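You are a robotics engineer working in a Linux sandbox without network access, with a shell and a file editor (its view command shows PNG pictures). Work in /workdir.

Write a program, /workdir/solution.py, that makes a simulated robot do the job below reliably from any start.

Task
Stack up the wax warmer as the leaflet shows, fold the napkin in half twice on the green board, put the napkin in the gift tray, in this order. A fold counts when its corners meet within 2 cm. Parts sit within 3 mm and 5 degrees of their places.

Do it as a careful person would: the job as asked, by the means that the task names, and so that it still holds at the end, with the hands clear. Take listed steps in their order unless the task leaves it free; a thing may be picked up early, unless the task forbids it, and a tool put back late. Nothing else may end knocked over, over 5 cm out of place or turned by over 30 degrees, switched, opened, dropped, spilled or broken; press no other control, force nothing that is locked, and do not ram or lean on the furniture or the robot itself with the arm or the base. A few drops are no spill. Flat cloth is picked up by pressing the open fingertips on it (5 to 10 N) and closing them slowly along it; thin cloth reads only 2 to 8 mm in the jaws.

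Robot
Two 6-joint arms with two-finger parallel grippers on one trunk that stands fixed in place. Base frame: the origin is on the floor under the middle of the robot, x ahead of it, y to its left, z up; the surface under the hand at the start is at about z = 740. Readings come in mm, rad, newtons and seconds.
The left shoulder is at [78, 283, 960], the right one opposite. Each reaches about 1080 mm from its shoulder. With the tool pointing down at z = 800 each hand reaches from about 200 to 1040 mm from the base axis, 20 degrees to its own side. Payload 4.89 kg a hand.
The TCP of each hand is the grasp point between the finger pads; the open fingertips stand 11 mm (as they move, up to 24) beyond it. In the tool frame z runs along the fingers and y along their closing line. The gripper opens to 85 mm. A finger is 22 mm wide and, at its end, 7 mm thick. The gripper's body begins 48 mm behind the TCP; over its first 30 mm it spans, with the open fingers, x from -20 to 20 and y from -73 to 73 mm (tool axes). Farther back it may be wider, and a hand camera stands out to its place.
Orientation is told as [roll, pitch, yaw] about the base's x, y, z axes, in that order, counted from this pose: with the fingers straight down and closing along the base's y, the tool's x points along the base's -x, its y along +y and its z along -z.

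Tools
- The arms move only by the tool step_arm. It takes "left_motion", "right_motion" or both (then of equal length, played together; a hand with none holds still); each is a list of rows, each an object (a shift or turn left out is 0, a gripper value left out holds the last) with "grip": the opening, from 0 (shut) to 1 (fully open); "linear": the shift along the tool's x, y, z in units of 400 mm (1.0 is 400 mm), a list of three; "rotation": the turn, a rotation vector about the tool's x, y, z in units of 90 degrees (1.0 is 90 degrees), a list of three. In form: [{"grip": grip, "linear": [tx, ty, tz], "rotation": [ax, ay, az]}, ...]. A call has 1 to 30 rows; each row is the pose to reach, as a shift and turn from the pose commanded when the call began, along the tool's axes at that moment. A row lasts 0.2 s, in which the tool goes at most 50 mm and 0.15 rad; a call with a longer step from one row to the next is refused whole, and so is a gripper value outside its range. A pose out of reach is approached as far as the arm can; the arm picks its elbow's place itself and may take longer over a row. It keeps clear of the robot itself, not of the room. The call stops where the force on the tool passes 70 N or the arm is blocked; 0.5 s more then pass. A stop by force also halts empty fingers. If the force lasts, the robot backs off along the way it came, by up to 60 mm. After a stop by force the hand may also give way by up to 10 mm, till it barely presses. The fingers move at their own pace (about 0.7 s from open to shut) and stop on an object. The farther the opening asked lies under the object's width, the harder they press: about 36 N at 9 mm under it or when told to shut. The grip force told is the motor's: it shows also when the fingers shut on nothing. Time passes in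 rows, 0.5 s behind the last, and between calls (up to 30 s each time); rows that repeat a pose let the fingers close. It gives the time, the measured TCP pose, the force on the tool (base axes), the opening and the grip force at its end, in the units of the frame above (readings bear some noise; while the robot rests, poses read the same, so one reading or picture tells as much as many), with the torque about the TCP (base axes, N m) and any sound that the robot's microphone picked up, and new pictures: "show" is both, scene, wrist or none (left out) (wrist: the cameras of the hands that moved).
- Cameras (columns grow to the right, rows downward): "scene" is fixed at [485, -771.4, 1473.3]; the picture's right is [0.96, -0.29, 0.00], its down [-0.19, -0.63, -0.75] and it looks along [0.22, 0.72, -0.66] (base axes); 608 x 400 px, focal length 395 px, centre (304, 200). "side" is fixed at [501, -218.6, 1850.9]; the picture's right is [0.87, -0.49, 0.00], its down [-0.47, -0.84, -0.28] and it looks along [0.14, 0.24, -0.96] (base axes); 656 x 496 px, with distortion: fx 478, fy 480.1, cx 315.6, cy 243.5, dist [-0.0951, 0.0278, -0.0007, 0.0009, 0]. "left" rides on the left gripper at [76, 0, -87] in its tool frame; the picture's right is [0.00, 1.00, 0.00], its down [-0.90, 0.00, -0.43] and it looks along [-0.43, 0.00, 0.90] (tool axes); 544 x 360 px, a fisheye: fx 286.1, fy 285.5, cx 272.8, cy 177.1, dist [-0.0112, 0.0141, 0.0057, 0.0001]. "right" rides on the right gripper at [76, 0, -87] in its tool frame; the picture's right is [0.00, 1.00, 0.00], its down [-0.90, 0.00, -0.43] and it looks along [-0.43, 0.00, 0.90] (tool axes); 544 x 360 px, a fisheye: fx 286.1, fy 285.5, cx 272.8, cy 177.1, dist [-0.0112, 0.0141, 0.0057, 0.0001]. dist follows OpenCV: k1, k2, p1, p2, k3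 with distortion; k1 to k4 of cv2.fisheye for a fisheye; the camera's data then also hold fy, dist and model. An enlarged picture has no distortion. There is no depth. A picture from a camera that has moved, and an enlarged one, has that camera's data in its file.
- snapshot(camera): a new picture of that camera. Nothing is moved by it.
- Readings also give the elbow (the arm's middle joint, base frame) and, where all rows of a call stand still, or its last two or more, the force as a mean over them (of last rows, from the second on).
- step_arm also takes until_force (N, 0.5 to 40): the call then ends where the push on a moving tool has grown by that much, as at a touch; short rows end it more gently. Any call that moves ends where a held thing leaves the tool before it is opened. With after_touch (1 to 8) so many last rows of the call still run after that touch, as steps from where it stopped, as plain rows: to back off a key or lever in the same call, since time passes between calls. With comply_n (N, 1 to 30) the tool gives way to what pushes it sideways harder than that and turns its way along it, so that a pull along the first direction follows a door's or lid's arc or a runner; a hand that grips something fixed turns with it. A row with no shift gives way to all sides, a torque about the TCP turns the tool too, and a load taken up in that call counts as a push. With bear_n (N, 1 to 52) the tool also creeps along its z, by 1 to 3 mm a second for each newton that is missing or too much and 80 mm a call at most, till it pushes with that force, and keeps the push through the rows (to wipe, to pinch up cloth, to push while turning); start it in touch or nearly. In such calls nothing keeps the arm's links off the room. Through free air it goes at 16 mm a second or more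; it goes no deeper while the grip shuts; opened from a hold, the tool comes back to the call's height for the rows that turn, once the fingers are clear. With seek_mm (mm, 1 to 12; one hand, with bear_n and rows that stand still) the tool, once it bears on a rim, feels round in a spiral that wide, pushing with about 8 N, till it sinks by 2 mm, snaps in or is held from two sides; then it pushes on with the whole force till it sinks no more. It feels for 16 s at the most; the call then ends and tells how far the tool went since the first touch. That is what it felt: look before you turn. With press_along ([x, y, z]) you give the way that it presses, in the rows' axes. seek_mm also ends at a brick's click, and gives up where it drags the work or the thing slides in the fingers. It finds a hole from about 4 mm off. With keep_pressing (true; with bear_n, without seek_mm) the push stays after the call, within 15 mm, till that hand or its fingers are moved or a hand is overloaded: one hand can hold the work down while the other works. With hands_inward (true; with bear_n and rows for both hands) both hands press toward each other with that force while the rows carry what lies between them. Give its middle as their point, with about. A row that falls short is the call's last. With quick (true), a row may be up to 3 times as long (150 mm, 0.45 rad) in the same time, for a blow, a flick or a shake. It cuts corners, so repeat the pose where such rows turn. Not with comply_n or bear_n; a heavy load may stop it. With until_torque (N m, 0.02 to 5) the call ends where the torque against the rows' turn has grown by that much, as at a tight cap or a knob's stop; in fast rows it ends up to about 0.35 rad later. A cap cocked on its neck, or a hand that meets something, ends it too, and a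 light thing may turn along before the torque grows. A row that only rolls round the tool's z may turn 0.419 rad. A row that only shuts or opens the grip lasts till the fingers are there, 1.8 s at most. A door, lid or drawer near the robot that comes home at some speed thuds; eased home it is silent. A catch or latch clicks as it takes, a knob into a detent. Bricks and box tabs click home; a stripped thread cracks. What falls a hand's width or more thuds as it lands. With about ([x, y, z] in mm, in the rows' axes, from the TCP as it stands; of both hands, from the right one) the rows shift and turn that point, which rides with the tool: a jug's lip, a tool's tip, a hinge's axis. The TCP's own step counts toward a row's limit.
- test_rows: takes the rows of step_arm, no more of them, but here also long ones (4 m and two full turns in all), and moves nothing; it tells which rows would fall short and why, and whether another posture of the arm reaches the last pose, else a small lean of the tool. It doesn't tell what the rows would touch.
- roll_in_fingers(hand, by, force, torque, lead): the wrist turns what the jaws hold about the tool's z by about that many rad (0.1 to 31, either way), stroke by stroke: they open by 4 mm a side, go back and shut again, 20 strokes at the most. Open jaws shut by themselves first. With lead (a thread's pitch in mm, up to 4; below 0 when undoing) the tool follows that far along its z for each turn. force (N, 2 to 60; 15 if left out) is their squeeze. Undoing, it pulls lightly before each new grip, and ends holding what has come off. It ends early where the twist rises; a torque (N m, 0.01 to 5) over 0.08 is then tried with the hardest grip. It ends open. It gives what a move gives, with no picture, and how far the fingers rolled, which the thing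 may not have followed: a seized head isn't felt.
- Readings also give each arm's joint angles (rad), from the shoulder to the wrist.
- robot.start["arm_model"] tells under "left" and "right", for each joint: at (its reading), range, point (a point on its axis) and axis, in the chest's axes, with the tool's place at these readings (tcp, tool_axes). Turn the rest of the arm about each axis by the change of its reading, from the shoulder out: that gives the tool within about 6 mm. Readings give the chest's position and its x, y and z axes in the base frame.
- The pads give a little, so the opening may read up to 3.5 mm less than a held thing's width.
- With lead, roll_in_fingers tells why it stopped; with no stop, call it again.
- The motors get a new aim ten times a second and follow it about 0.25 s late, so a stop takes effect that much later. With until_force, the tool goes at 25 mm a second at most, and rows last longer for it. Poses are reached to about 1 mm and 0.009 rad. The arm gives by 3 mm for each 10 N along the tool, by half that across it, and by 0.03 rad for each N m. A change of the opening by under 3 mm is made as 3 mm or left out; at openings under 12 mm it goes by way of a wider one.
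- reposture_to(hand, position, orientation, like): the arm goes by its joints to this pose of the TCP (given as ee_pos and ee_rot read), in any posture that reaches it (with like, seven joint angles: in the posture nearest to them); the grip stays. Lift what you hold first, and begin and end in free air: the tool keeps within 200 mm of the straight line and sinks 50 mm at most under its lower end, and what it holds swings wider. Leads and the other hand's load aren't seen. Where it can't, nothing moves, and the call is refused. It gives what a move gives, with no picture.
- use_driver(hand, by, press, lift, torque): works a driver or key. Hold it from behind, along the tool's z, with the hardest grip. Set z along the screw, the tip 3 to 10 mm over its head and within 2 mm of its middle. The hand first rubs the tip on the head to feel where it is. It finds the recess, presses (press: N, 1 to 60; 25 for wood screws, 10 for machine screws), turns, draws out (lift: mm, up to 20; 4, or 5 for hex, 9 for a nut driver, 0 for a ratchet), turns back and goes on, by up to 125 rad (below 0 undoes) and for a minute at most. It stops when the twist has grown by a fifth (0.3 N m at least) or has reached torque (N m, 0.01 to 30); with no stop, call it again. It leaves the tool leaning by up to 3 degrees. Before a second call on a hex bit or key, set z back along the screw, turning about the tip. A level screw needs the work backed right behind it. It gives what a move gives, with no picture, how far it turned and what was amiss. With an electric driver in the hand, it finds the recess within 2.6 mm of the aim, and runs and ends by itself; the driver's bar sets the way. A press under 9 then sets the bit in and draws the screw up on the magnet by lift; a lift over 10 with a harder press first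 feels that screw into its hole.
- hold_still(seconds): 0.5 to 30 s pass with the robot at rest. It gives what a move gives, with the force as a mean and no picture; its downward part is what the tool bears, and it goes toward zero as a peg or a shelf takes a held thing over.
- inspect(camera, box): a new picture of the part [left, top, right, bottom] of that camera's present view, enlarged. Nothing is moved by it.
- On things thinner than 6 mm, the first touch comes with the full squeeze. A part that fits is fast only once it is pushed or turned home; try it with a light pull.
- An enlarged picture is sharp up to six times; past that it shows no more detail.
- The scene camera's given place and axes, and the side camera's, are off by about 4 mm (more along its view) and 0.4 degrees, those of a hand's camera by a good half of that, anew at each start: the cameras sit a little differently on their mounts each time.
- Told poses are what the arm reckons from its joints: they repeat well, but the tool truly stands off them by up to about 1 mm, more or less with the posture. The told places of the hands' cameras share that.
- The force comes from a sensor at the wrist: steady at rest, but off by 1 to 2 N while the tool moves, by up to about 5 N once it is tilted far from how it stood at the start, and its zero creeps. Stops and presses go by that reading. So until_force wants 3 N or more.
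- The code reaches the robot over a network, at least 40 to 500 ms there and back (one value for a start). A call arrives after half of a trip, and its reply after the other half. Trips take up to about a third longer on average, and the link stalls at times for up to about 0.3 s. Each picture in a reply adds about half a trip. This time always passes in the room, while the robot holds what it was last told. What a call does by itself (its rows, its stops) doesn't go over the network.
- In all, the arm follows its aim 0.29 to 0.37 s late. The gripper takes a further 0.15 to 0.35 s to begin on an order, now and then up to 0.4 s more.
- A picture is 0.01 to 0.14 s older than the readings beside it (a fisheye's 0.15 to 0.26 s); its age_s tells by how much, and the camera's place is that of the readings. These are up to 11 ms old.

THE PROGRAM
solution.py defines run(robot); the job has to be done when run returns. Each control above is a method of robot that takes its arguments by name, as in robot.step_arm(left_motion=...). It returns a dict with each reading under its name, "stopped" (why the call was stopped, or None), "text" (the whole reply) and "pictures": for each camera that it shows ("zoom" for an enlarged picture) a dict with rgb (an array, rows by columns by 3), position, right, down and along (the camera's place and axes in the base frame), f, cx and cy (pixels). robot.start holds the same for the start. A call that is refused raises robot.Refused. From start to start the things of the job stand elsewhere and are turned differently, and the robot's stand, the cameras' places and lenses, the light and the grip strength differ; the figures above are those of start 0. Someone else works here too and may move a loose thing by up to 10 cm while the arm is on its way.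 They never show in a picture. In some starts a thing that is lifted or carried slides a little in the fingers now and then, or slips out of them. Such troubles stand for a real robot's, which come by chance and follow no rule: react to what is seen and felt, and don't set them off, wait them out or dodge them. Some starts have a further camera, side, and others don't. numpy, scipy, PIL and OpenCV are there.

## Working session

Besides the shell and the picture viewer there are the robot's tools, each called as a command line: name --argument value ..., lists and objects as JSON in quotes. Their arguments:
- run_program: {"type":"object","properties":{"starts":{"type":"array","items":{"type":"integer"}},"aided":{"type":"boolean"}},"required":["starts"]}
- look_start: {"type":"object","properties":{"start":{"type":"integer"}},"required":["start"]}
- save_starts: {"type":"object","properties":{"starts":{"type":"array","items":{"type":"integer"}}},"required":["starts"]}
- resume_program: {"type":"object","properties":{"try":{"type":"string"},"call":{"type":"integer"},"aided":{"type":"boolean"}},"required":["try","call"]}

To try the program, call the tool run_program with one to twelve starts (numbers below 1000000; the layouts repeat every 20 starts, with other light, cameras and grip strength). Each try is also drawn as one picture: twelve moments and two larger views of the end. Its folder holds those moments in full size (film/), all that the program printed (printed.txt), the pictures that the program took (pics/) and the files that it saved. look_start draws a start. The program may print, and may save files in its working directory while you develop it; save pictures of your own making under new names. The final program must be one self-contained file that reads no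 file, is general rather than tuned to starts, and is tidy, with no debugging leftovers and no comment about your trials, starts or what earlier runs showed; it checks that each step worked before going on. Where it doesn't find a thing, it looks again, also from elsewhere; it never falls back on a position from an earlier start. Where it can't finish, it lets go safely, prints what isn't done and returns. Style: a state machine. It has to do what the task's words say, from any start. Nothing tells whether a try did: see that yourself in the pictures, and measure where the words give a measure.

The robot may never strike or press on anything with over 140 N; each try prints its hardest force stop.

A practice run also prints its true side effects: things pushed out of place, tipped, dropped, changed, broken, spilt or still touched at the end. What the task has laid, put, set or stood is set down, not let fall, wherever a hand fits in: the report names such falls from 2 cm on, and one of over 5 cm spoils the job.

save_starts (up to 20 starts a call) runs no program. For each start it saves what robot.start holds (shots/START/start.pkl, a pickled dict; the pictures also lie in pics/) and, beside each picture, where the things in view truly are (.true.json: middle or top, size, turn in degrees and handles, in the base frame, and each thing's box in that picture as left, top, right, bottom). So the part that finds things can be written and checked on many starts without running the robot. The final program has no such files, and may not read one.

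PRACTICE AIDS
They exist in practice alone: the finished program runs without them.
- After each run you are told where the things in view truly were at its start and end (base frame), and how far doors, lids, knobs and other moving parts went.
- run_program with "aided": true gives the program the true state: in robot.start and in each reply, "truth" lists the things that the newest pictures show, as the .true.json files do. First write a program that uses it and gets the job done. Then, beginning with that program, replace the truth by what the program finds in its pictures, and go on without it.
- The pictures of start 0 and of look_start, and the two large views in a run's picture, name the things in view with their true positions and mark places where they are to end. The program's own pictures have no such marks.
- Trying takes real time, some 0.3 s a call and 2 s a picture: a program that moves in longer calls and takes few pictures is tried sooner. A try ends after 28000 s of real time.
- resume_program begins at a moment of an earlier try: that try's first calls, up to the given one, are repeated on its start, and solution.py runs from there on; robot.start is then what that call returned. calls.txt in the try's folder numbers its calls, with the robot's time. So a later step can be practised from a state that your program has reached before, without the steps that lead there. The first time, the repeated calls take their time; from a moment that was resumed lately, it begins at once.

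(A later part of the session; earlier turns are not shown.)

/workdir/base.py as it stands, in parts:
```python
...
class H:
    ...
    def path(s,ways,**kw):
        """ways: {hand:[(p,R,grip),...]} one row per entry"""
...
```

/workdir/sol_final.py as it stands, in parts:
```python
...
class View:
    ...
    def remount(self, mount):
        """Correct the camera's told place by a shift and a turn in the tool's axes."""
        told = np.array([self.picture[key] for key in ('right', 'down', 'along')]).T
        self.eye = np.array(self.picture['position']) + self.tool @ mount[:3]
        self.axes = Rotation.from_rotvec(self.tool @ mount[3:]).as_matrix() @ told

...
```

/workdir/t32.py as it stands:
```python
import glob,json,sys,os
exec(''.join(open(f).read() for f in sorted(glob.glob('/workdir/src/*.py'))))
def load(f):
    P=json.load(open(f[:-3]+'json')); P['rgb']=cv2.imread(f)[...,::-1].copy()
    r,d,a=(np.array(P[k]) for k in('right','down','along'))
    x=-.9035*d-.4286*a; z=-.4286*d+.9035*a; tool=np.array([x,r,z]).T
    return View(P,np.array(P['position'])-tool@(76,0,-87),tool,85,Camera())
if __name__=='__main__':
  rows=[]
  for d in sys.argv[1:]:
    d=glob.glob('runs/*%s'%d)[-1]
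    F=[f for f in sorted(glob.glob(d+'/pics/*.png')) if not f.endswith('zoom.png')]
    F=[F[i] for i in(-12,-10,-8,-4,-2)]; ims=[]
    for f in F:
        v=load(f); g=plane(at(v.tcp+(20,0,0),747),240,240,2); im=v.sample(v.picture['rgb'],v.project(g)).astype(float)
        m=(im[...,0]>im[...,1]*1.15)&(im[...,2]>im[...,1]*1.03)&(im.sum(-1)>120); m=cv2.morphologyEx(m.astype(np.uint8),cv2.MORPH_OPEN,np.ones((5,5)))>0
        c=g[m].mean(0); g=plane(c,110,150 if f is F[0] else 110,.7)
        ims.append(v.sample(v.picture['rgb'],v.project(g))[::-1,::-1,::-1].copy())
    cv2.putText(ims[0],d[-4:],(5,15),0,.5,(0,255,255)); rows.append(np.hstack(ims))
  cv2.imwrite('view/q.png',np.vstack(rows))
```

run_program --starts '[5113,5142,6201,6203,6205,6207,6209,6212,6214,6216,6218,6230]'

```text
start 5113: the program ran to its end; ended at 681 s after 347 calls; force stops 0; side effects: none; picture: runs/129_start5113/film.png
truly, at the start (base frame, mm): warmer foot middle [763.0, 259.0, 750.0], turned -79.0 degrees; tealight cup middle [645.0, 275.0, 749.0], turned 24.0 degrees; tealight middle [970.0, 331.0, 756.0], turned 123.0 degrees; warmer sleeve middle [681.0, 406.0, 775.0], turned -102.0 degrees; copper collar middle [864.0, 216.0, 749.0], turned -91.0 degrees; melting dish middle [862.0, 313.0, 750.0], turned 92.0 degrees; wax tart middle [861.0, 447.0, 748.0], turned 42.0 degrees; pierced dome middle [955.0, 425.0, 760.0], turned 161.0 degrees; napkin middle [736.0, -41.0, 744.0], its own corners [[593.0, 108.0, 745.0], [587.0, -173.0, 745.0], [870.0, -185.0, 745.0], [876.0, 97.0, 745.0]], 100% lying open; green board top [760.0, -20.0, 744.0], turned -90.0 degrees; gift tray top [707.0, -343.0, 745.0], turned -87.0 degrees; wax tablet middle [755.0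, 720.0, 789.0], turned -82.0 degrees; gift tray middle [707.0, -343.0, 751.0], turned -87.0 degrees; folded class t-shirt middle [802.0, 727.0, 771.0], turned -89.0 degrees; folded class t-shirt middle [794.0, 719.0, 750.0], turned -91.0 degrees
truly, at the end (base frame, mm): warmer foot middle [764.0, 258.0, 750.0], turned -79.0 degrees; tealight cup middle [764.0, 258.0, 758.0], turned 23.0 degrees; tealight middle [763.0, 258.0, 769.0], turned 123.0 degrees; warmer sleeve middle [763.0, 258.0, 789.0], turned -101.0 degrees; copper collar middle [763.0, 258.0, 826.0], turned -112.0 degrees; melting dish middle [763.0, 258.0, 839.0], turned 102.0 degrees; wax tart middle [763.0, 258.0, 849.0], turned 42.0 degrees; pierced dome middle [763.0, 258.0, 863.0], turned 162.0 degrees; napkin middle [707.0, -342.0, 748.0], its own corners [[635.0, -273.0, 748.0], [638.0, -277.0, 746.0], [647.0, -272.0, 746.0], [644.0, -272.0, 748.0]], 28% lying open; green board top [760.0, -20.0, 744.0], turned -90.0 degrees; gift tray top [707.0, -343.0, 745.0], turned -87.0 degrees; gift tray middle [707.0, -343.0, 751.0], turned -87.0 degrees
Done: stack the wax warmer
Done: fold the napkin twice
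Done: put the napkin in the gift tray

start 5142: the program ran to its end; ended at 568 s after 347 calls; force stops 0; side effects: none; picture: runs/129_start5142/film.png
truly, at the start (base frame, mm): warmer foot middle [743.0, 181.0, 750.0], turned 16.0 degrees; tealight cup middle [598.0, 156.0, 749.0], turned 165.0 degrees; tealight middle [848.0, 404.0, 756.0], turned -18.0 degrees; warmer sleeve middle [710.0, 287.0, 775.0], turned -91.0 degrees; copper collar middle [896.0, 222.0, 749.0], turned 101.0 degrees; melting dish middle [928.0, 312.0, 750.0], turned 38.0 degrees; wax tart middle [628.0, 260.0, 748.0], turned 148.0 degrees; pierced dome middle [624.0, 411.0, 760.0], turned 13.0 degrees; napkin middle [749.0, -82.0, 744.0], its own corners [[588.0, 46.0, 745.0], [619.0, -233.0, 745.0], [902.0, -206.0, 745.0], [870.0, 74.0, 745.0]], 100% lying open; green board top [760.0, -70.0, 744.0], turned -90.0 degrees; gift tray top [684.0, -377.0, 745.0], turned -92.0 degrees; gift tray middle [684.0, -377.0, 751.0], turned -92.0 degrees
truly, at the end (base frame, mm): warmer foot middle [744.0, 181.0, 750.0], turned 16.0 degrees; tealight cup middle [744.0, 181.0, 758.0], turned 165.0 degrees; tealight middle [743.0, 181.0, 769.0], turned -18.0 degrees; warmer sleeve middle [744.0, 181.0, 789.0], turned -91.0 degrees; copper collar middle [744.0, 181.0, 826.0], turned 101.0 degrees; melting dish middle [745.0, 181.0, 839.0], turned 38.0 degrees; wax tart middle [746.0, 181.0, 849.0], turned 147.0 degrees; pierced dome middle [745.0, 181.0, 863.0], turned 13.0 degrees; napkin middle [683.0, -373.0, 748.0], its own corners [[616.0, -299.0, 748.0], [619.0, -304.0, 746.0], [627.0, -300.0, 747.0], [625.0, -298.0, 748.0]], 28% lying open; green board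 top [760.0, -70.0, 744.0], turned -90.0 degrees; gift tray top [684.0, -377.0, 745.0], turned -92.0 degrees; gift tray middle [684.0, -377.0, 751.0], turned -92.0 degrees; wax tablet middle [755.0, 670.0, 789.0], turned -82.0 degrees
Done: stack the wax warmer
Done: fold the napkin twice
Done: put the napkin in the gift tray

start 6201: the program ran to its end; ended at 721 s after 421 calls; force stops 0; side effects: none; picture: runs/129_start6201/film.png
truly, at the start (base frame, mm): warmer foot middle [736.0, 329.0, 750.0], turned 72.0 degrees; tealight cup middle [767.0, 621.0, 749.0], turned 41.0 degrees; tealight middle [591.0, 537.0, 756.0], turned -24.0 degrees; warmer sleeve middle [611.0, 356.0, 775.0], turned 21.0 degrees; copper collar middle [894.0, 340.0, 749.0], turned 63.0 degrees; melting dish middle [899.0, 557.0, 750.0], turned 68.0 degrees; wax tart middle [640.0, 441.0, 748.0], turned -170.0 degrees; pierced dome middle [812.0, 477.0, 760.0], turned 91.0 degrees; napkin middle [730.0, 75.0, 744.0], its own corners [[581.0, 217.0, 745.0], [587.0, -64.0, 745.0], [871.0, -62.0, 745.0], [864.0, 219.0, 745.0]], 100% lying open; green board top [710.0, 80.0, 744.0], turned -90.0 degrees; gift tray top [674.0, -235.0, 745.0], turned -93.0 degrees; gift tray middle [674.0, -235.0, 751.0], turned -93.0 degrees; wax tablet middle [705.0, 820.0, 789.0], turned -82.0 degrees
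truly, at the end (base frame, mm): warmer foot middle [736.0, 328.0, 750.0], turned 72.0 degrees; tealight cup middle [736.0, 329.0, 758.0], turned 42.0 degrees; tealight middle [736.0, 329.0, 769.0], turned -24.0 degrees; warmer sleeve middle [736.0, 329.0, 789.0], turned 22.0 degrees; copper collar middle [736.0, 329.0, 826.0], turned 63.0 degrees; melting dish middle [736.0, 329.0, 839.0], turned 115.0 degrees; wax tart middle [736.0, 328.0, 849.0], turned -170.0 degrees; pierced dome middle [736.0, 328.0, 863.0], turned 91.0 degrees; napkin middle [675.0, -231.0, 748.0], its own corners [[609.0, -156.0, 748.0], [610.0, -162.0, 746.0], [621.0, -158.0, 747.0], [618.0, -156.0, 748.0]], 27% lying open; green board top [710.0, 80.0, 744.0], turned -90.0 degrees; gift tray top [674.0, -235.0, 745.0], turned -93.0 degrees; gift tray middle [674.0, -235.0, 751.0], turned -93.0 degrees
Done: stack the wax warmer
Done: fold the napkin twice
Done: put the napkin in the gift tray

start 6203: the program ran to its end; ended at 639 s after 346 calls; force stops 0; side effects: none; picture: runs/129_start6203/film.png
truly, at the start (base frame, mm): warmer foot middle [571.0, 376.0, 750.0], turned 90.0 degrees; tealight cup middle [702.0, 510.0, 749.0], turned -157.0 degrees; tealight middle [561.0, 591.0, 756.0], turned 104.0 degrees; warmer sleeve middle [860.0, 506.0, 775.0], turned -115.0 degrees; copper collar middle [678.0, 359.0, 749.0], turned -174.0 degrees; melting dish middle [797.0, 358.0, 750.0], turned -168.0 degrees; wax tart middle [631.0, 508.0, 748.0], turned -3.0 degrees; pierced dome middle [765.0, 609.0, 760.0], turned 167.0 degrees; napkin middle [693.0, 104.0, 744.0], its own corners [[541.0, 243.0, 745.0], [553.0, -38.0, 745.0], [837.0, -30.0,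 745.0], [824.0, 251.0, 745.0]], 100% lying open; green board top [710.0, 80.0, 744.0], turned -90.0 degrees; gift tray top [722.0, -231.0, 745.0], turned -90.0 degrees; gift tray middle [722.0, -231.0, 751.0], turned -90.0 degrees
truly, at the end (base frame, mm): warmer foot middle [571.0, 376.0, 750.0], turned 90.0 degrees; tealight cup middle [571.0, 375.0, 758.0], turned -157.0 degrees; tealight middle [571.0, 375.0, 769.0], turned 104.0 degrees; warmer sleeve middle [571.0, 375.0, 789.0], turned -115.0 degrees; copper collar middle [570.0, 376.0, 826.0], turned 156.0 degrees; melting dish middle [571.0, 375.0, 839.0], turned -169.0 degrees; wax tart middle [571.0, 375.0, 849.0], turned -3.0 degrees; pierced dome middle [571.0, 375.0, 863.0], turned 167.0 degrees; napkin middle [729.0, -235.0, 748.0], its own corners [[660.0, -161.0, 748.0], [664.0, -166.0, 746.0], [672.0, -162.0, 747.0], [669.0, -162.0, 748.0]], 28% lying open; green board top [710.0, 80.0, 744.0], turned -90.0 degrees; gift tray top [722.0, -231.0, 745.0], turned -90.0 degrees; gift tray middle [722.0, -231.0, 751.0], turned -90.0 degrees
Done: stack the wax warmer
Done: fold the napkin twice
Done: put the napkin in the gift tray

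start 6205: the program ran to its end; ended at 672 s after 401 calls; force stops 0; side effects: none; picture: runs/129_start6205/film.png
truly, at the start (base frame, mm): warmer foot middle [593.0, 191.0, 750.0], turned -23.0 degrees; tealight cup middle [488.0, 136.0, 749.0], turned 76.0 degrees; tealight middle [547.0, 314.0, 756.0], turned 45.0 degrees; warmer sleeve middle [652.0, 431.0, 775.0], turned 28.0 degrees; copper collar middle [773.0, 224.0, 749.0], turned -44.0 degrees; melting dish middle [819.0, 115.0, 750.0], turned -3.0 degrees; wax tart middle [730.0, 115.0, 748.0], turned -89.0 degrees; pierced dome middle [810.0, 401.0, 760.0], turned -162.0 degrees; napkin middle [630.0, -131.0, 744.0], its own corners [[488.0, 18.0, 745.0], [481.0, -263.0, 745.0], [764.0, -275.0, 745.0], [771.0, 6.0, 745.0]], 100% lying open; green board top [660.0, -120.0, 744.0], turned -90.0 degrees; gift tray top [609.0, -428.0, 745.0], turned -96.0 degrees; gift tray middle [609.0, -428.0, 751.0], turned -96.0 degrees; wax tablet middle [655.0, 620.0, 789.0], turned -82.0 degrees; folded class t-shirt middle [702.0, 627.0, 771.0], turned -89.0 degrees; folded class t-shirt middle [694.0, 619.0, 750.0], turned -91.0 degrees
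truly, at the end (base frame, mm): warmer foot middle [593.0, 191.0, 750.0], turned -23.0 degrees; tealight cup middle [593.0, 191.0, 758.0], turned 75.0 degrees; tealight middle [593.0, 191.0, 769.0], turned 45.0 degrees; warmer sleeve middle [594.0, 191.0, 789.0], turned 28.0 degrees; copper collar middle [593.0, 192.0, 826.0], turned -44.0 degrees; melting dish middle [594.0, 192.0, 839.0], turned -3.0 degrees; wax tart middle [594.0, 192.0, 849.0], turned -88.0 degrees; pierced dome middle [593.0, 192.0, 863.0], turned -163.0 degrees; napkin middle [609.0, -427.0, 748.0], its own corners [[547.0, -348.0, 748.0], [549.0, -353.0, 746.0], [558.0, -350.0, 747.0], [556.0, -349.0, 748.0]], 28% lying open; green board top [660.0, -120.0, 744.0], turned -90.0 degrees; gift tray top [609.0, -428.0, 745.0], turned -96.0 degrees; gift tray middle [609.0, -428.0, 751.0], turned -96.0 degrees; wax tablet middle [655.0, 620.0, 789.0], turned -82.0 degrees; folded class t-shirt middle [702.0, 627.0, 771.0], turned -89.0 degrees; folded class t-shirt middle [694.0, 619.0, 750.0], turned -91.0 degrees
Done: stack the wax warmer
Done: fold the napkin twice
Done: put the napkin in the gift tray

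start 6207: the program ran to its end; ended at 603 s after 346 calls; force stops 0; side effects: none; picture: runs/129_start6207/film.png
truly, at the start (base frame, mm): warmer foot middle [636.0, 286.0, 750.0], turned -152.0 degrees; tealight cup middle [746.0, 153.0, 749.0], turned -97.0 degrees; tealight middle [785.0, 236.0, 756.0], turned 50.0 degrees; warmer sleeve middle [760.0, 330.0, 775.0], turned -53.0 degrees; copper collar middle [746.0, 481.0, 749.0], turned 53.0 degrees; melting dish middle [876.0, 267.0, 750.0], turned 101.0 degrees; wax tart middle [632.0, 447.0, 748.0], turned -145.0 degrees; pierced dome middle [875.0, 364.0, 760.0], turned 10.0 degrees; napkin middle [780.0, -79.0, 744.0], its own corners [[626.0, 58.0, 745.0], [642.0, -222.0, 745.0], [925.0, -212.0, 745.0], [909.0, 69.0, 745.0]], 100% lying open; green board top [760.0, -70.0, 744.0], turned -90.0 degrees; gift tray top [787.0, -393.0, 745.0], turned -84.0 degrees; gift tray middle [787.0, -393.0, 751.0], turned -84.0 degrees
truly, at the end (base frame, mm): warmer foot middle [636.0, 286.0, 750.0], turned -152.0 degrees; tealight cup middle [636.0, 286.0, 758.0], turned -98.0 degrees; tealight middle [636.0, 286.0, 769.0], turned 70.0 degrees; warmer sleeve middle [636.0, 286.0, 789.0], turned -54.0 degrees; copper collar middle [636.0, 285.0, 826.0], turned 53.0 degrees; melting dish middle [636.0, 286.0, 839.0], turned 101.0 degrees; wax tart middle [637.0, 286.0, 849.0], turned -146.0 degrees; pierced dome middle [637.0, 286.0, 863.0], turned 11.0 degrees; napkin middle [790.0, -388.0, 748.0], its own corners [[715.0, -321.0, 748.0], [721.0, -326.0, 746.0], [727.0, -320.0, 747.0], [724.0, -319.0, 748.0]], 26% lying open; green board top [760.0, -70.0, 744.0], turned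 -90.0 degrees; gift tray top [787.0, -393.0, 745.0], turned -84.0 degrees; gift tray middle [787.0, -393.0, 751.0], turned -84.0 degrees; wax tablet middle [755.0, 670.0, 789.0], turned -82.0 degrees
Done: stack the wax warmer
Done: fold the napkin twice
Done: put the napkin in the gift tray

start 6209: the program ran to its end; ended at 753 s after 371 calls; force stops 0; side effects: none; picture: runs/129_start6209/film.png
truly, at the start (base frame, mm): warmer foot middle [758.0, 332.0, 750.0], turned -146.0 degrees; tealight cup middle [597.0, 308.0, 749.0], turned -103.0 degrees; tealight middle [688.0, 456.0, 756.0], turned -16.0 degrees; warmer sleeve middle [623.0, 563.0, 775.0], turned -122.0 degrees; copper collar middle [879.0, 326.0, 749.0], turned 35.0 degrees; melting dish middle [920.0, 452.0, 750.0], turned -92.0 degrees; wax tart middle [628.0, 374.0, 748.0], turned 144.0 degrees; pierced dome middle [803.0, 498.0, 760.0], turned 72.0 degrees; napkin middle [762.0, 63.0, 744.0], its own corners [[623.0, 215.0, 745.0], [610.0, -66.0, 745.0], [893.0, -84.0, 745.0], [906.0, 198.0, 745.0]], 100% lying open; green board top [760.0, 80.0, 744.0], turned -90.0 degrees; gift tray top [696.0, -245.0, 745.0], turned -94.0 degrees; gift tray middle [696.0, -245.0, 751.0], turned -94.0 degrees
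truly, at the end (base frame, mm): warmer foot middle [757.0, 332.0, 750.0], turned -146.0 degrees; tealight cup middle [757.0, 331.0, 758.0], turned -104.0 degrees; tealight middle [757.0, 331.0, 769.0], turned -16.0 degrees; warmer sleeve middle [757.0, 331.0, 789.0], turned -122.0 degrees; copper collar middle [757.0, 331.0, 826.0], turned 5.0 degrees; melting dish middle [757.0, 331.0, 839.0], turned -92.0 degrees; wax tart middle [758.0, 331.0, 849.0], turned 144.0 degrees; pierced dome middle [758.0, 331.0, 863.0], turned 72.0 degrees; napkin middle [699.0, -249.0, 748.0], its own corners [[637.0, -171.0, 748.0], [638.0, -176.0, 746.0], [645.0, -174.0, 747.0], [646.0, -172.0, 747.0]], 28% lying open; green board top [760.0, 80.0, 744.0], turned -90.0 degrees; gift tray top [696.0, -245.0, 745.0], turned -94.0 degrees; gift tray middle [696.0, -245.0, 751.0], turned -94.0 degrees
Done: stack the wax warmer
Done: fold the napkin twice
Done: put the napkin in the gift tray

start 6212: the program ran to its end; ended at 588 s after 346 calls; force stops 0; side effects: none; picture: runs/129_start6212/film.png
truly, at the start (base frame, mm): warmer foot middle [753.0, 316.0, 750.0], turned -11.0 degrees; tealight cup middle [577.0, 472.0, 749.0], turned -13.0 degrees; tealight middle [592.0, 550.0, 756.0], turned -22.0 degrees; warmer sleeve middle [672.0, 428.0, 775.0], turned -22.0 degrees; copper collar middle [880.0, 329.0, 749.0], turned 47.0 degrees; melting dish middle [677.0, 591.0, 750.0], turned -117.0 degrees; wax tart middle [750.0, 411.0, 748.0], turned -24.0 degrees; pierced dome middle [873.0, 442.0, 760.0], turned 123.0 degrees; napkin middle [704.0, 66.0, 744.0], its own corners [[553.0, 207.0, 745.0], [563.0, -75.0, 745.0], [846.0, -70.0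, 745.0], [836.0, 212.0, 745.0]], 100% lying open; green board top [710.0, 80.0, 744.0], turned -90.0 degrees; gift tray top [772.0, -232.0, 745.0], turned -85.0 degrees; gift tray middle [772.0, -232.0, 751.0], turned -85.0 degrees
truly, at the end (base frame, mm): warmer foot middle [753.0, 315.0, 750.0], turned -11.0 degrees; tealight cup middle [753.0, 315.0, 758.0], turned -14.0 degrees; tealight middle [753.0, 315.0, 769.0], turned -22.0 degrees; warmer sleeve middle [753.0, 315.0, 789.0], turned -22.0 degrees; copper collar middle [753.0, 315.0, 826.0], turned 78.0 degrees; melting dish middle [753.0, 315.0, 839.0], turned -117.0 degrees; wax tart middle [754.0, 314.0, 849.0], turned 15.0 degrees; pierced dome middle [753.0, 315.0, 863.0], turned 124.0 degrees; napkin middle [777.0, -234.0, 748.0], its own corners [[704.0, -166.0, 748.0], [708.0, -170.0, 746.0], [715.0, -166.0, 747.0], [712.0, -166.0, 748.0]], 29% lying open; green board top [710.0, 80.0, 744.0], turned -90.0 degrees; gift tray top [772.0, -232.0, 745.0], turned -85.0 degrees; gift tray middle [772.0, -232.0, 751.0], turned -85.0 degrees
Done: stack the wax warmer
Done: fold the napkin twice
Done: put the napkin in the gift tray

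start 6214: the program ran to its end; ended at 653 s after 346 calls; force stops 0; side effects: none; picture: runs/129_start6214/film.png
truly, at the start (base frame, mm): warmer foot middle [737.0, 162.0, 750.0], turned 81.0 degrees; tealight cup middle [613.0, 452.0, 749.0], turned 75.0 degrees; tealight middle [766.0, 309.0, 756.0], turned 24.0 degrees; warmer sleeve middle [699.0, 422.0, 775.0], turned 98.0 degrees; copper collar middle [596.0, 174.0, 749.0], turned -145.0 degrees; melting dish middle [835.0, 428.0, 750.0], turned 110.0 degrees; wax tart middle [662.0, 325.0, 748.0], turned -92.0 degrees; pierced dome middle [852.0, 287.0, 760.0], turned -63.0 degrees; napkin middle [694.0, -66.0, 744.0], its own corners [[545.0, 76.0, 745.0], [551.0, -205.0, 745.0], [835.0, -203.0, 745.0], [828.0, 78.0, 745.0]], 100% lying open; green board top [710.0, -70.0, 744.0], turned -90.0 degrees; gift tray top [761.0, -380.0, 745.0], turned -94.0 degrees; gift tray middle [761.0, -380.0, 751.0], turned -94.0 degrees; wax tablet middle [705.0, 670.0, 789.0], turned -82.0 degrees
truly, at the end (base frame, mm): warmer foot middle [737.0, 162.0, 750.0], turned 81.0 degrees; tealight cup middle [737.0, 162.0, 758.0], turned 75.0 degrees; tealight middle [737.0, 162.0, 769.0], turned 24.0 degrees; warmer sleeve middle [737.0, 161.0, 789.0], turned 98.0 degrees; copper collar middle [737.0, 161.0, 826.0], turned -146.0 degrees; melting dish middle [738.0, 161.0, 839.0], turned 111.0 degrees; wax tart middle [738.0, 161.0, 849.0], turned -92.0 degrees; pierced dome middle [737.0, 162.0, 863.0], turned -63.0 degrees; napkin middle [765.0, -378.0, 748.0], its own corners [[701.0, -301.0, 748.0], [705.0, -305.0, 746.0], [712.0, -302.0, 747.0], [709.0, -301.0, 748.0]], 28%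 lying open; green board top [710.0, -70.0, 744.0], turned -90.0 degrees; gift tray top [761.0, -380.0, 745.0], turned -94.0 degrees; wax tablet middle [705.0, 670.0, 789.0], turned -82.0 degrees; gift tray middle [761.0, -380.0, 751.0], turned -94.0 degrees; folded class t-shirt middle [752.0, 677.0, 771.0], turned -89.0 degrees; folded class t-shirt middle [744.0, 669.0, 750.0], turned -91.0 degrees
Done: stack the wax warmer
Done: fold the napkin twice
Done: put the napkin in the gift tray

start 6216: the program ran to its end; ended at 682 s after 386 calls; force stops 0; side effects: none; picture: runs/129_start6216/film.png
truly, at the start (base frame, mm): warmer foot middle [668.0, 347.0, 750.0], turned -86.0 degrees; tealight cup middle [579.0, 318.0, 749.0], turned 88.0 degrees; tealight middle [921.0, 334.0, 756.0], turned -96.0 degrees; warmer sleeve middle [734.0, 468.0, 775.0], turned -57.0 degrees; copper collar middle [832.0, 344.0, 749.0], turned -3.0 degrees; melting dish middle [836.0, 455.0, 750.0], turned -35.0 degrees; wax tart middle [626.0, 496.0, 748.0], turned -145.0 degrees; pierced dome middle [692.0, 604.0, 760.0], turned 0.0 degrees; napkin middle [702.0, 68.0, 744.0], its own corners [[565.0, 222.0, 745.0], [548.0, -59.0, 745.0], [831.0, -81.0, 745.0], [848.0, 200.0, 745.0]], 100% lying open; green board top [710.0, 80.0, 744.0], turned -90.0 degrees; gift tray top [674.0, -230.0, 745.0], turned -86.0 degrees; gift tray middle [674.0, -230.0, 751.0], turned -86.0 degrees
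truly, at the end (base frame, mm): warmer foot middle [595.0, 403.0, 750.0], turned -87.0 degrees; tealight cup middle [595.0, 403.0, 758.0], turned 46.0 degrees; tealight middle [595.0, 403.0, 769.0], turned -96.0 degrees; warmer sleeve middle [595.0, 404.0, 789.0], turned -57.0 degrees; copper collar middle [595.0, 404.0, 826.0], turned -3.0 degrees; melting dish middle [595.0, 404.0, 839.0], turned -34.0 degrees; wax tart middle [596.0, 404.0, 849.0], turned -175.0 degrees; pierced dome middle [594.0, 404.0, 863.0], turned 0.0 degrees; napkin middle [674.0, -230.0, 748.0], its own corners [[602.0, -161.0, 748.0], [605.0, -166.0, 746.0], [613.0, -161.0, 747.0], [610.0, -160.0, 748.0]], 27% lying open; green board top [710.0, 80.0, 744.0], turned -90.0 degrees; gift tray top [674.0, -230.0, 745.0], turned -86.0 degrees; gift tray middle [674.0, -230.0, 751.0], turned -86.0 degrees
Done: stack the wax warmer
Done: fold the napkin twice
Done: put the napkin in the gift tray

start 6218: the program ran to its end; ended at 720 s after 390 calls; force stops 0; side effects: none; picture: runs/129_start6218/film.png
truly, at the start (base frame, mm): warmer foot middle [787.0, 152.0, 750.0], turned -175.0 degrees; tealight cup middle [673.0, 221.0, 749.0], turned -147.0 degrees; tealight middle [641.0, 112.0, 756.0], turned -147.0 degrees; warmer sleeve middle [771.0, 295.0, 775.0], turned -40.0 degrees; copper collar middle [903.0, 151.0, 749.0], turned 38.0 degrees; melting dish middle [876.0, 260.0, 750.0], turned -8.0 degrees; wax tart middle [644.0, 378.0, 748.0], turned 50.0 degrees; pierced dome middle [782.0, 400.0, 760.0], turned -101.0 degrees; napkin middle [784.0, -141.0, 744.0], its own corners [[636.0, 3.0, 745.0], [640.0, -279.0, 745.0], [923.0, -280.0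, 745.0], [920.0, 1.0, 745.0]], 100% lying open; green board top [760.0, -120.0, 744.0], turned -90.0 degrees; gift tray top [781.0, -430.0, 745.0], turned -95.0 degrees; gift tray middle [781.0, -430.0, 751.0], turned -95.0 degrees
truly, at the end (base frame, mm): warmer foot middle [787.0, 152.0, 750.0], turned -175.0 degrees; tealight cup middle [786.0, 152.0, 758.0], turned -147.0 degrees; tealight middle [787.0, 152.0, 769.0], turned -146.0 degrees; warmer sleeve middle [787.0, 152.0, 789.0], turned -40.0 degrees; copper collar middle [787.0, 152.0, 826.0], turned 78.0 degrees; melting dish middle [787.0, 152.0, 839.0], turned -8.0 degrees; wax tart middle [788.0, 152.0, 849.0], turned 50.0 degrees; pierced dome middle [787.0, 151.0, 863.0], turned -102.0 degrees; napkin middle [780.0, -427.0, 748.0], its own corners [[715.0, -350.0, 748.0], [716.0, -355.0, 746.0], [725.0, -354.0, 747.0], [725.0, -351.0, 748.0]], 27% lying open; green board top [760.0, -120.0, 744.0], turned -90.0 degrees; gift tray top [781.0, -430.0, 745.0], turned -95.0 degrees; wax tablet middle [755.0, 620.0, 789.0], turned -82.0 degrees; gift tray middle [781.0, -430.0, 751.0], turned -95.0 degrees; folded class t-shirt middle [802.0, 627.0, 771.0], turned -89.0 degrees; folded class t-shirt middle [794.0, 619.0, 750.0], turned -91.0 degrees
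Done: stack the wax warmer
Done: fold the napkin twice
Done: put the napkin in the gift tray

start 6230: the program ran to its end; ended at 591 s after 360 calls; force stops 0; side effects: none; picture: runs/129_start6230/film.png
truly, at the start (base frame, mm): warmer foot middle [633.0, 242.0, 750.0], turned 112.0 degrees; tealight cup middle [524.0, 439.0, 749.0], turned -129.0 degrees; tealight middle [470.0, 275.0, 756.0], turned 38.0 degrees; warmer sleeve middle [775.0, 291.0, 775.0], turned -74.0 degrees; copper collar middle [683.0, 357.0, 749.0], turned -85.0 degrees; melting dish middle [802.0, 190.0, 750.0], turned 80.0 degrees; wax tart middle [647.0, 528.0, 748.0], turned 32.0 degrees; pierced dome middle [782.0, 395.0, 760.0], turned -149.0 degrees; napkin middle [598.0, -9.0, 744.0], its own corners [[453.0, 138.0, 745.0], [451.0, -144.0, 745.0], [735.0, -151.0, 745.0], [736.0, 131.0, 745.0]], 100% lying open; green board top [610.0, -20.0, 744.0], turned -90.0 degrees; gift tray top [586.0, -322.0, 745.0], turned -87.0 degrees; gift tray middle [586.0, -322.0, 751.0], turned -87.0 degrees; wax tablet middle [605.0, 720.0, 789.0], turned -82.0 degrees; folded class t-shirt middle [652.0, 727.0, 771.0], turned -89.0 degrees; folded class t-shirt middle [644.0, 719.0, 750.0], turned -91.0 degrees
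truly, at the end (base frame, mm): warmer foot middle [633.0, 242.0, 750.0], turned 111.0 degrees; tealight cup middle [634.0, 242.0, 758.0], turned -129.0 degrees; tealight middle [633.0, 242.0, 769.0], turned 38.0 degrees; warmer sleeve middle [633.0, 243.0, 789.0], turned -74.0 degrees; copper collar middle [633.0, 242.0, 826.0], turned -85.0 degrees; melting dish middle [633.0, 243.0, 839.0], turned 81.0 degrees; wax tart middle [634.0, 242.0, 849.0], turned 33.0 degrees; pierced dome middle [634.0, 242.0, 863.0], turned -149.0 degrees; napkin middle [592.0, -322.0, 748.0], its own corners [[521.0, -252.0, 748.0], [525.0, -259.0, 746.0], [531.0, -252.0, 747.0], [529.0, -251.0, 748.0]], 27% lying open; green board top [610.0, -20.0, 744.0], turned -90.0 degrees; gift tray top [586.0, -322.0, 745.0], turned -87.0 degrees; gift tray middle [586.0, -322.0, 751.0], turned -87.0 degrees; folded class t-shirt middle [652.0, 727.0, 771.0], turned -89.0 degrees; folded class t-shirt middle [644.0, 719.0, 750.0], turned -91.0 degrees
Done: stack the wax warmer
Done: fold the napkin twice
Done: put the napkin in the gift tray
```

```bash
cd /workdir; cmp solution.py sol_final.py && cmp solution.py runs/129_start6230/solution.py && echo same; cat > t49.py <<'E'
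exec(open('t32.py').read().split("if __name__")[0])
ims=[]
for d in sorted(glob.glob('runs/129_*')):
    F=[f for f in sorted(glob.glob(d+'/pics/*.png')) if not os.path.basename(f).startswith('000')]
    seq=''
    for f in F:
        P=json.load(open(f[:-3]+'json')); z=P['position'][2]
        seq+='z' if 'zoom' in f else 'R' if 'right' in f else 'S' if z>1062 else 'h' if z>1000 else 'g'
    print(d[-4:],seq)
    im=cv2.imread(sorted(glob.glob(d+'/film/*.png'))[-1]); im=cv2.resize(im,(456,300)); cv2.putText(im,d[-4:],(5,18),0,.6,(0,255,255),2); ims.append(im)
cv2.imwrite('view/q.png',np.vstack([np.hstack(ims[i:i+4]) for i in range(0,12,4)]))
E
python3 t49.py
```

```text
same
5113 SSSSSSgzzzzSSSSSSzgzzzgzzzgzzzgzzzgzzzgzzzgzzSSRRhhShghhhhRRRRRR
5142 SSSSSSgzzzzSSSSSSzgzzzgzzzgzzzgzzzgzzzgzzzgzzSSRRhhhhghhShRRRRRR
6201 SSSSSSgzzzzSSSSSSzgzzzgzzzgzzzgzzzgSSSSSSzgSSSSSShhhhzgzzzgzzzgzzSSRRhhhhghhhhRRRRRR
6203 SSSSSSgzzzzSSSSSSzgzzzgzzzgzzzgzzzgzzzgzzzgzzSSRRhhhhghhhhRRRRRR
6205 SSSSSSgzzzzSSSSSSzgzzzgzzzgzzzgzzzgzzzgzzgzgSSSSSSzgzzzgzzSSRRShShghhhhRRRRRR
6207 SSSSSSgzzzzSSSSSSzgzzzgzzzgzzzgzzzgzzzgzzzgzzSSRRhhhhghhhhRRRRRR
6209 SSSSSSgzzzzSSSSSSzgzzzgzzzSSSSSSzgzzzgzzzgzzzgzzzgzzSSRRShhhghhhhRRRRRR
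6212 SSSSSSgzzzzSSSSSSzgzzzgzzzgzzzgzzzgzzzgzzzgzzSSRRShhhghhhhRRRRRR
6214 SSSSSSgzzzzSSSSSSzgzzzgzzzgzzzgzzzgzzzgzzzgzzSSRRhhhhghhhhRRRRRR
6216 SSSSSSgzzzzSSSSSSgzzzzSSSSSSzgzzzgzzzgzzzgzzzgzzzgzzzgzzSSRRShShghhShRRRRRR
6218 SSSSSSgzzzzSSSSSSzgzzzgzzzgzzzgzzzgzzzgzzzgzzSSRRhhhhghhhhghhhhRRRRRR
6230 SSSSSSgzzzzSSSSSSzgzzzgzzzgzzzgzzzgzzzgzzzgzzSSSSSSRRhhShghhhhRRRRRR
```

View /workdir/view/q.png

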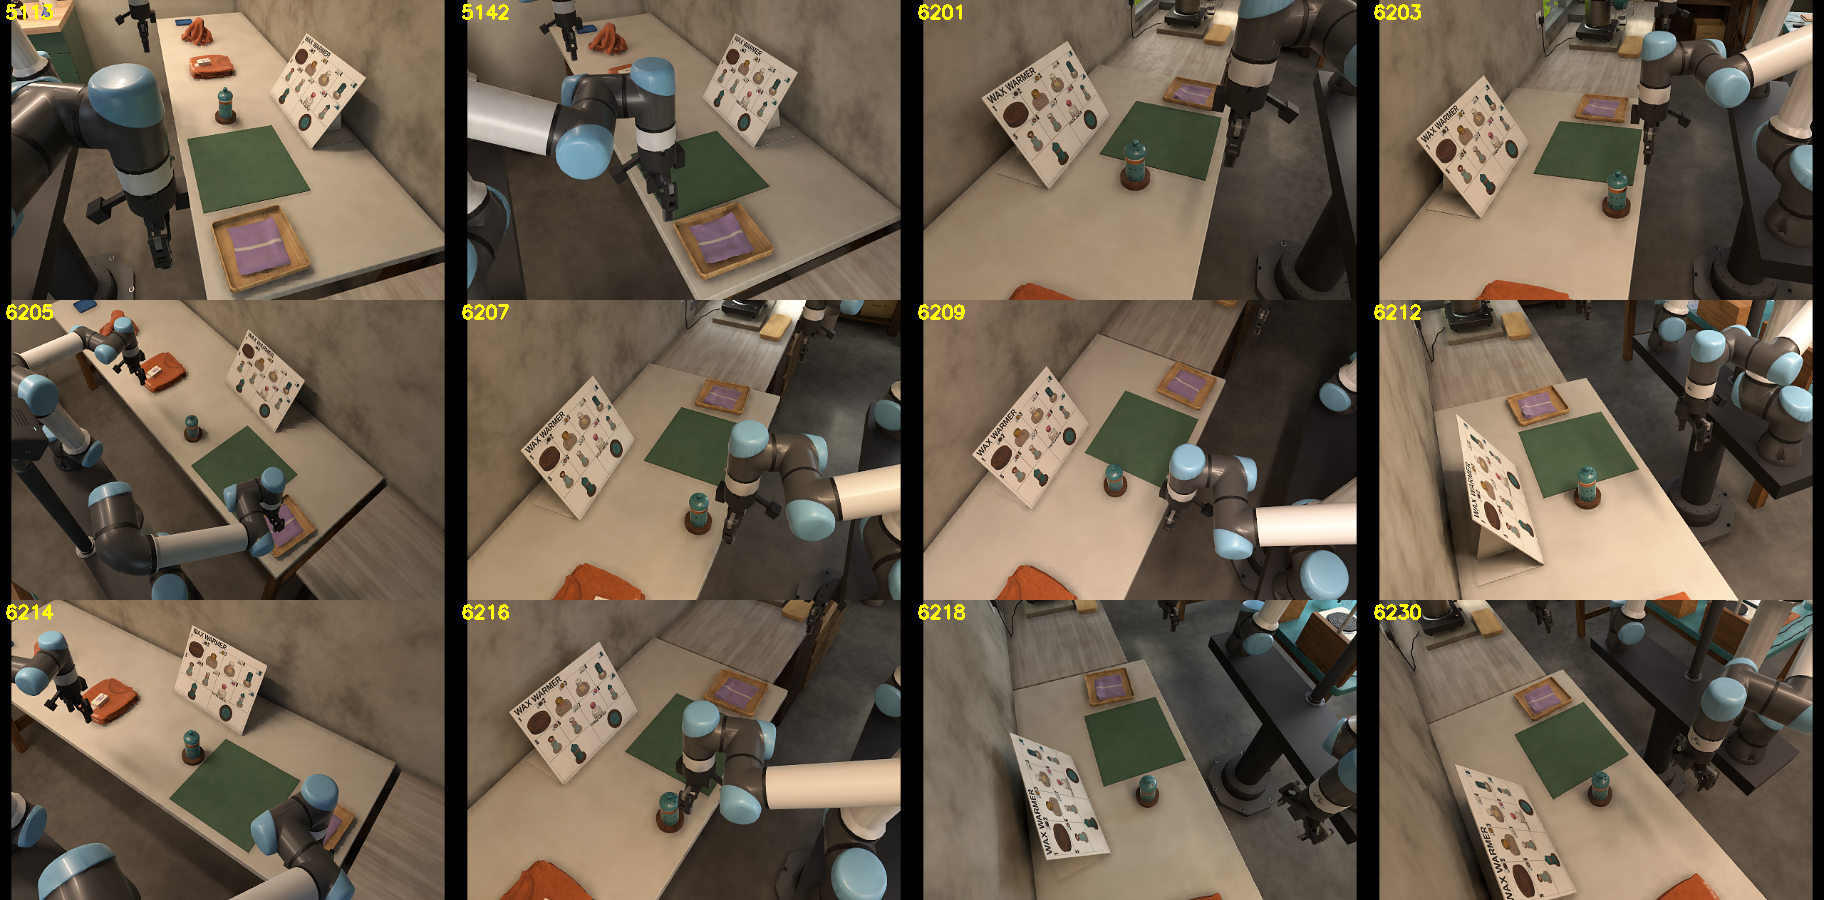

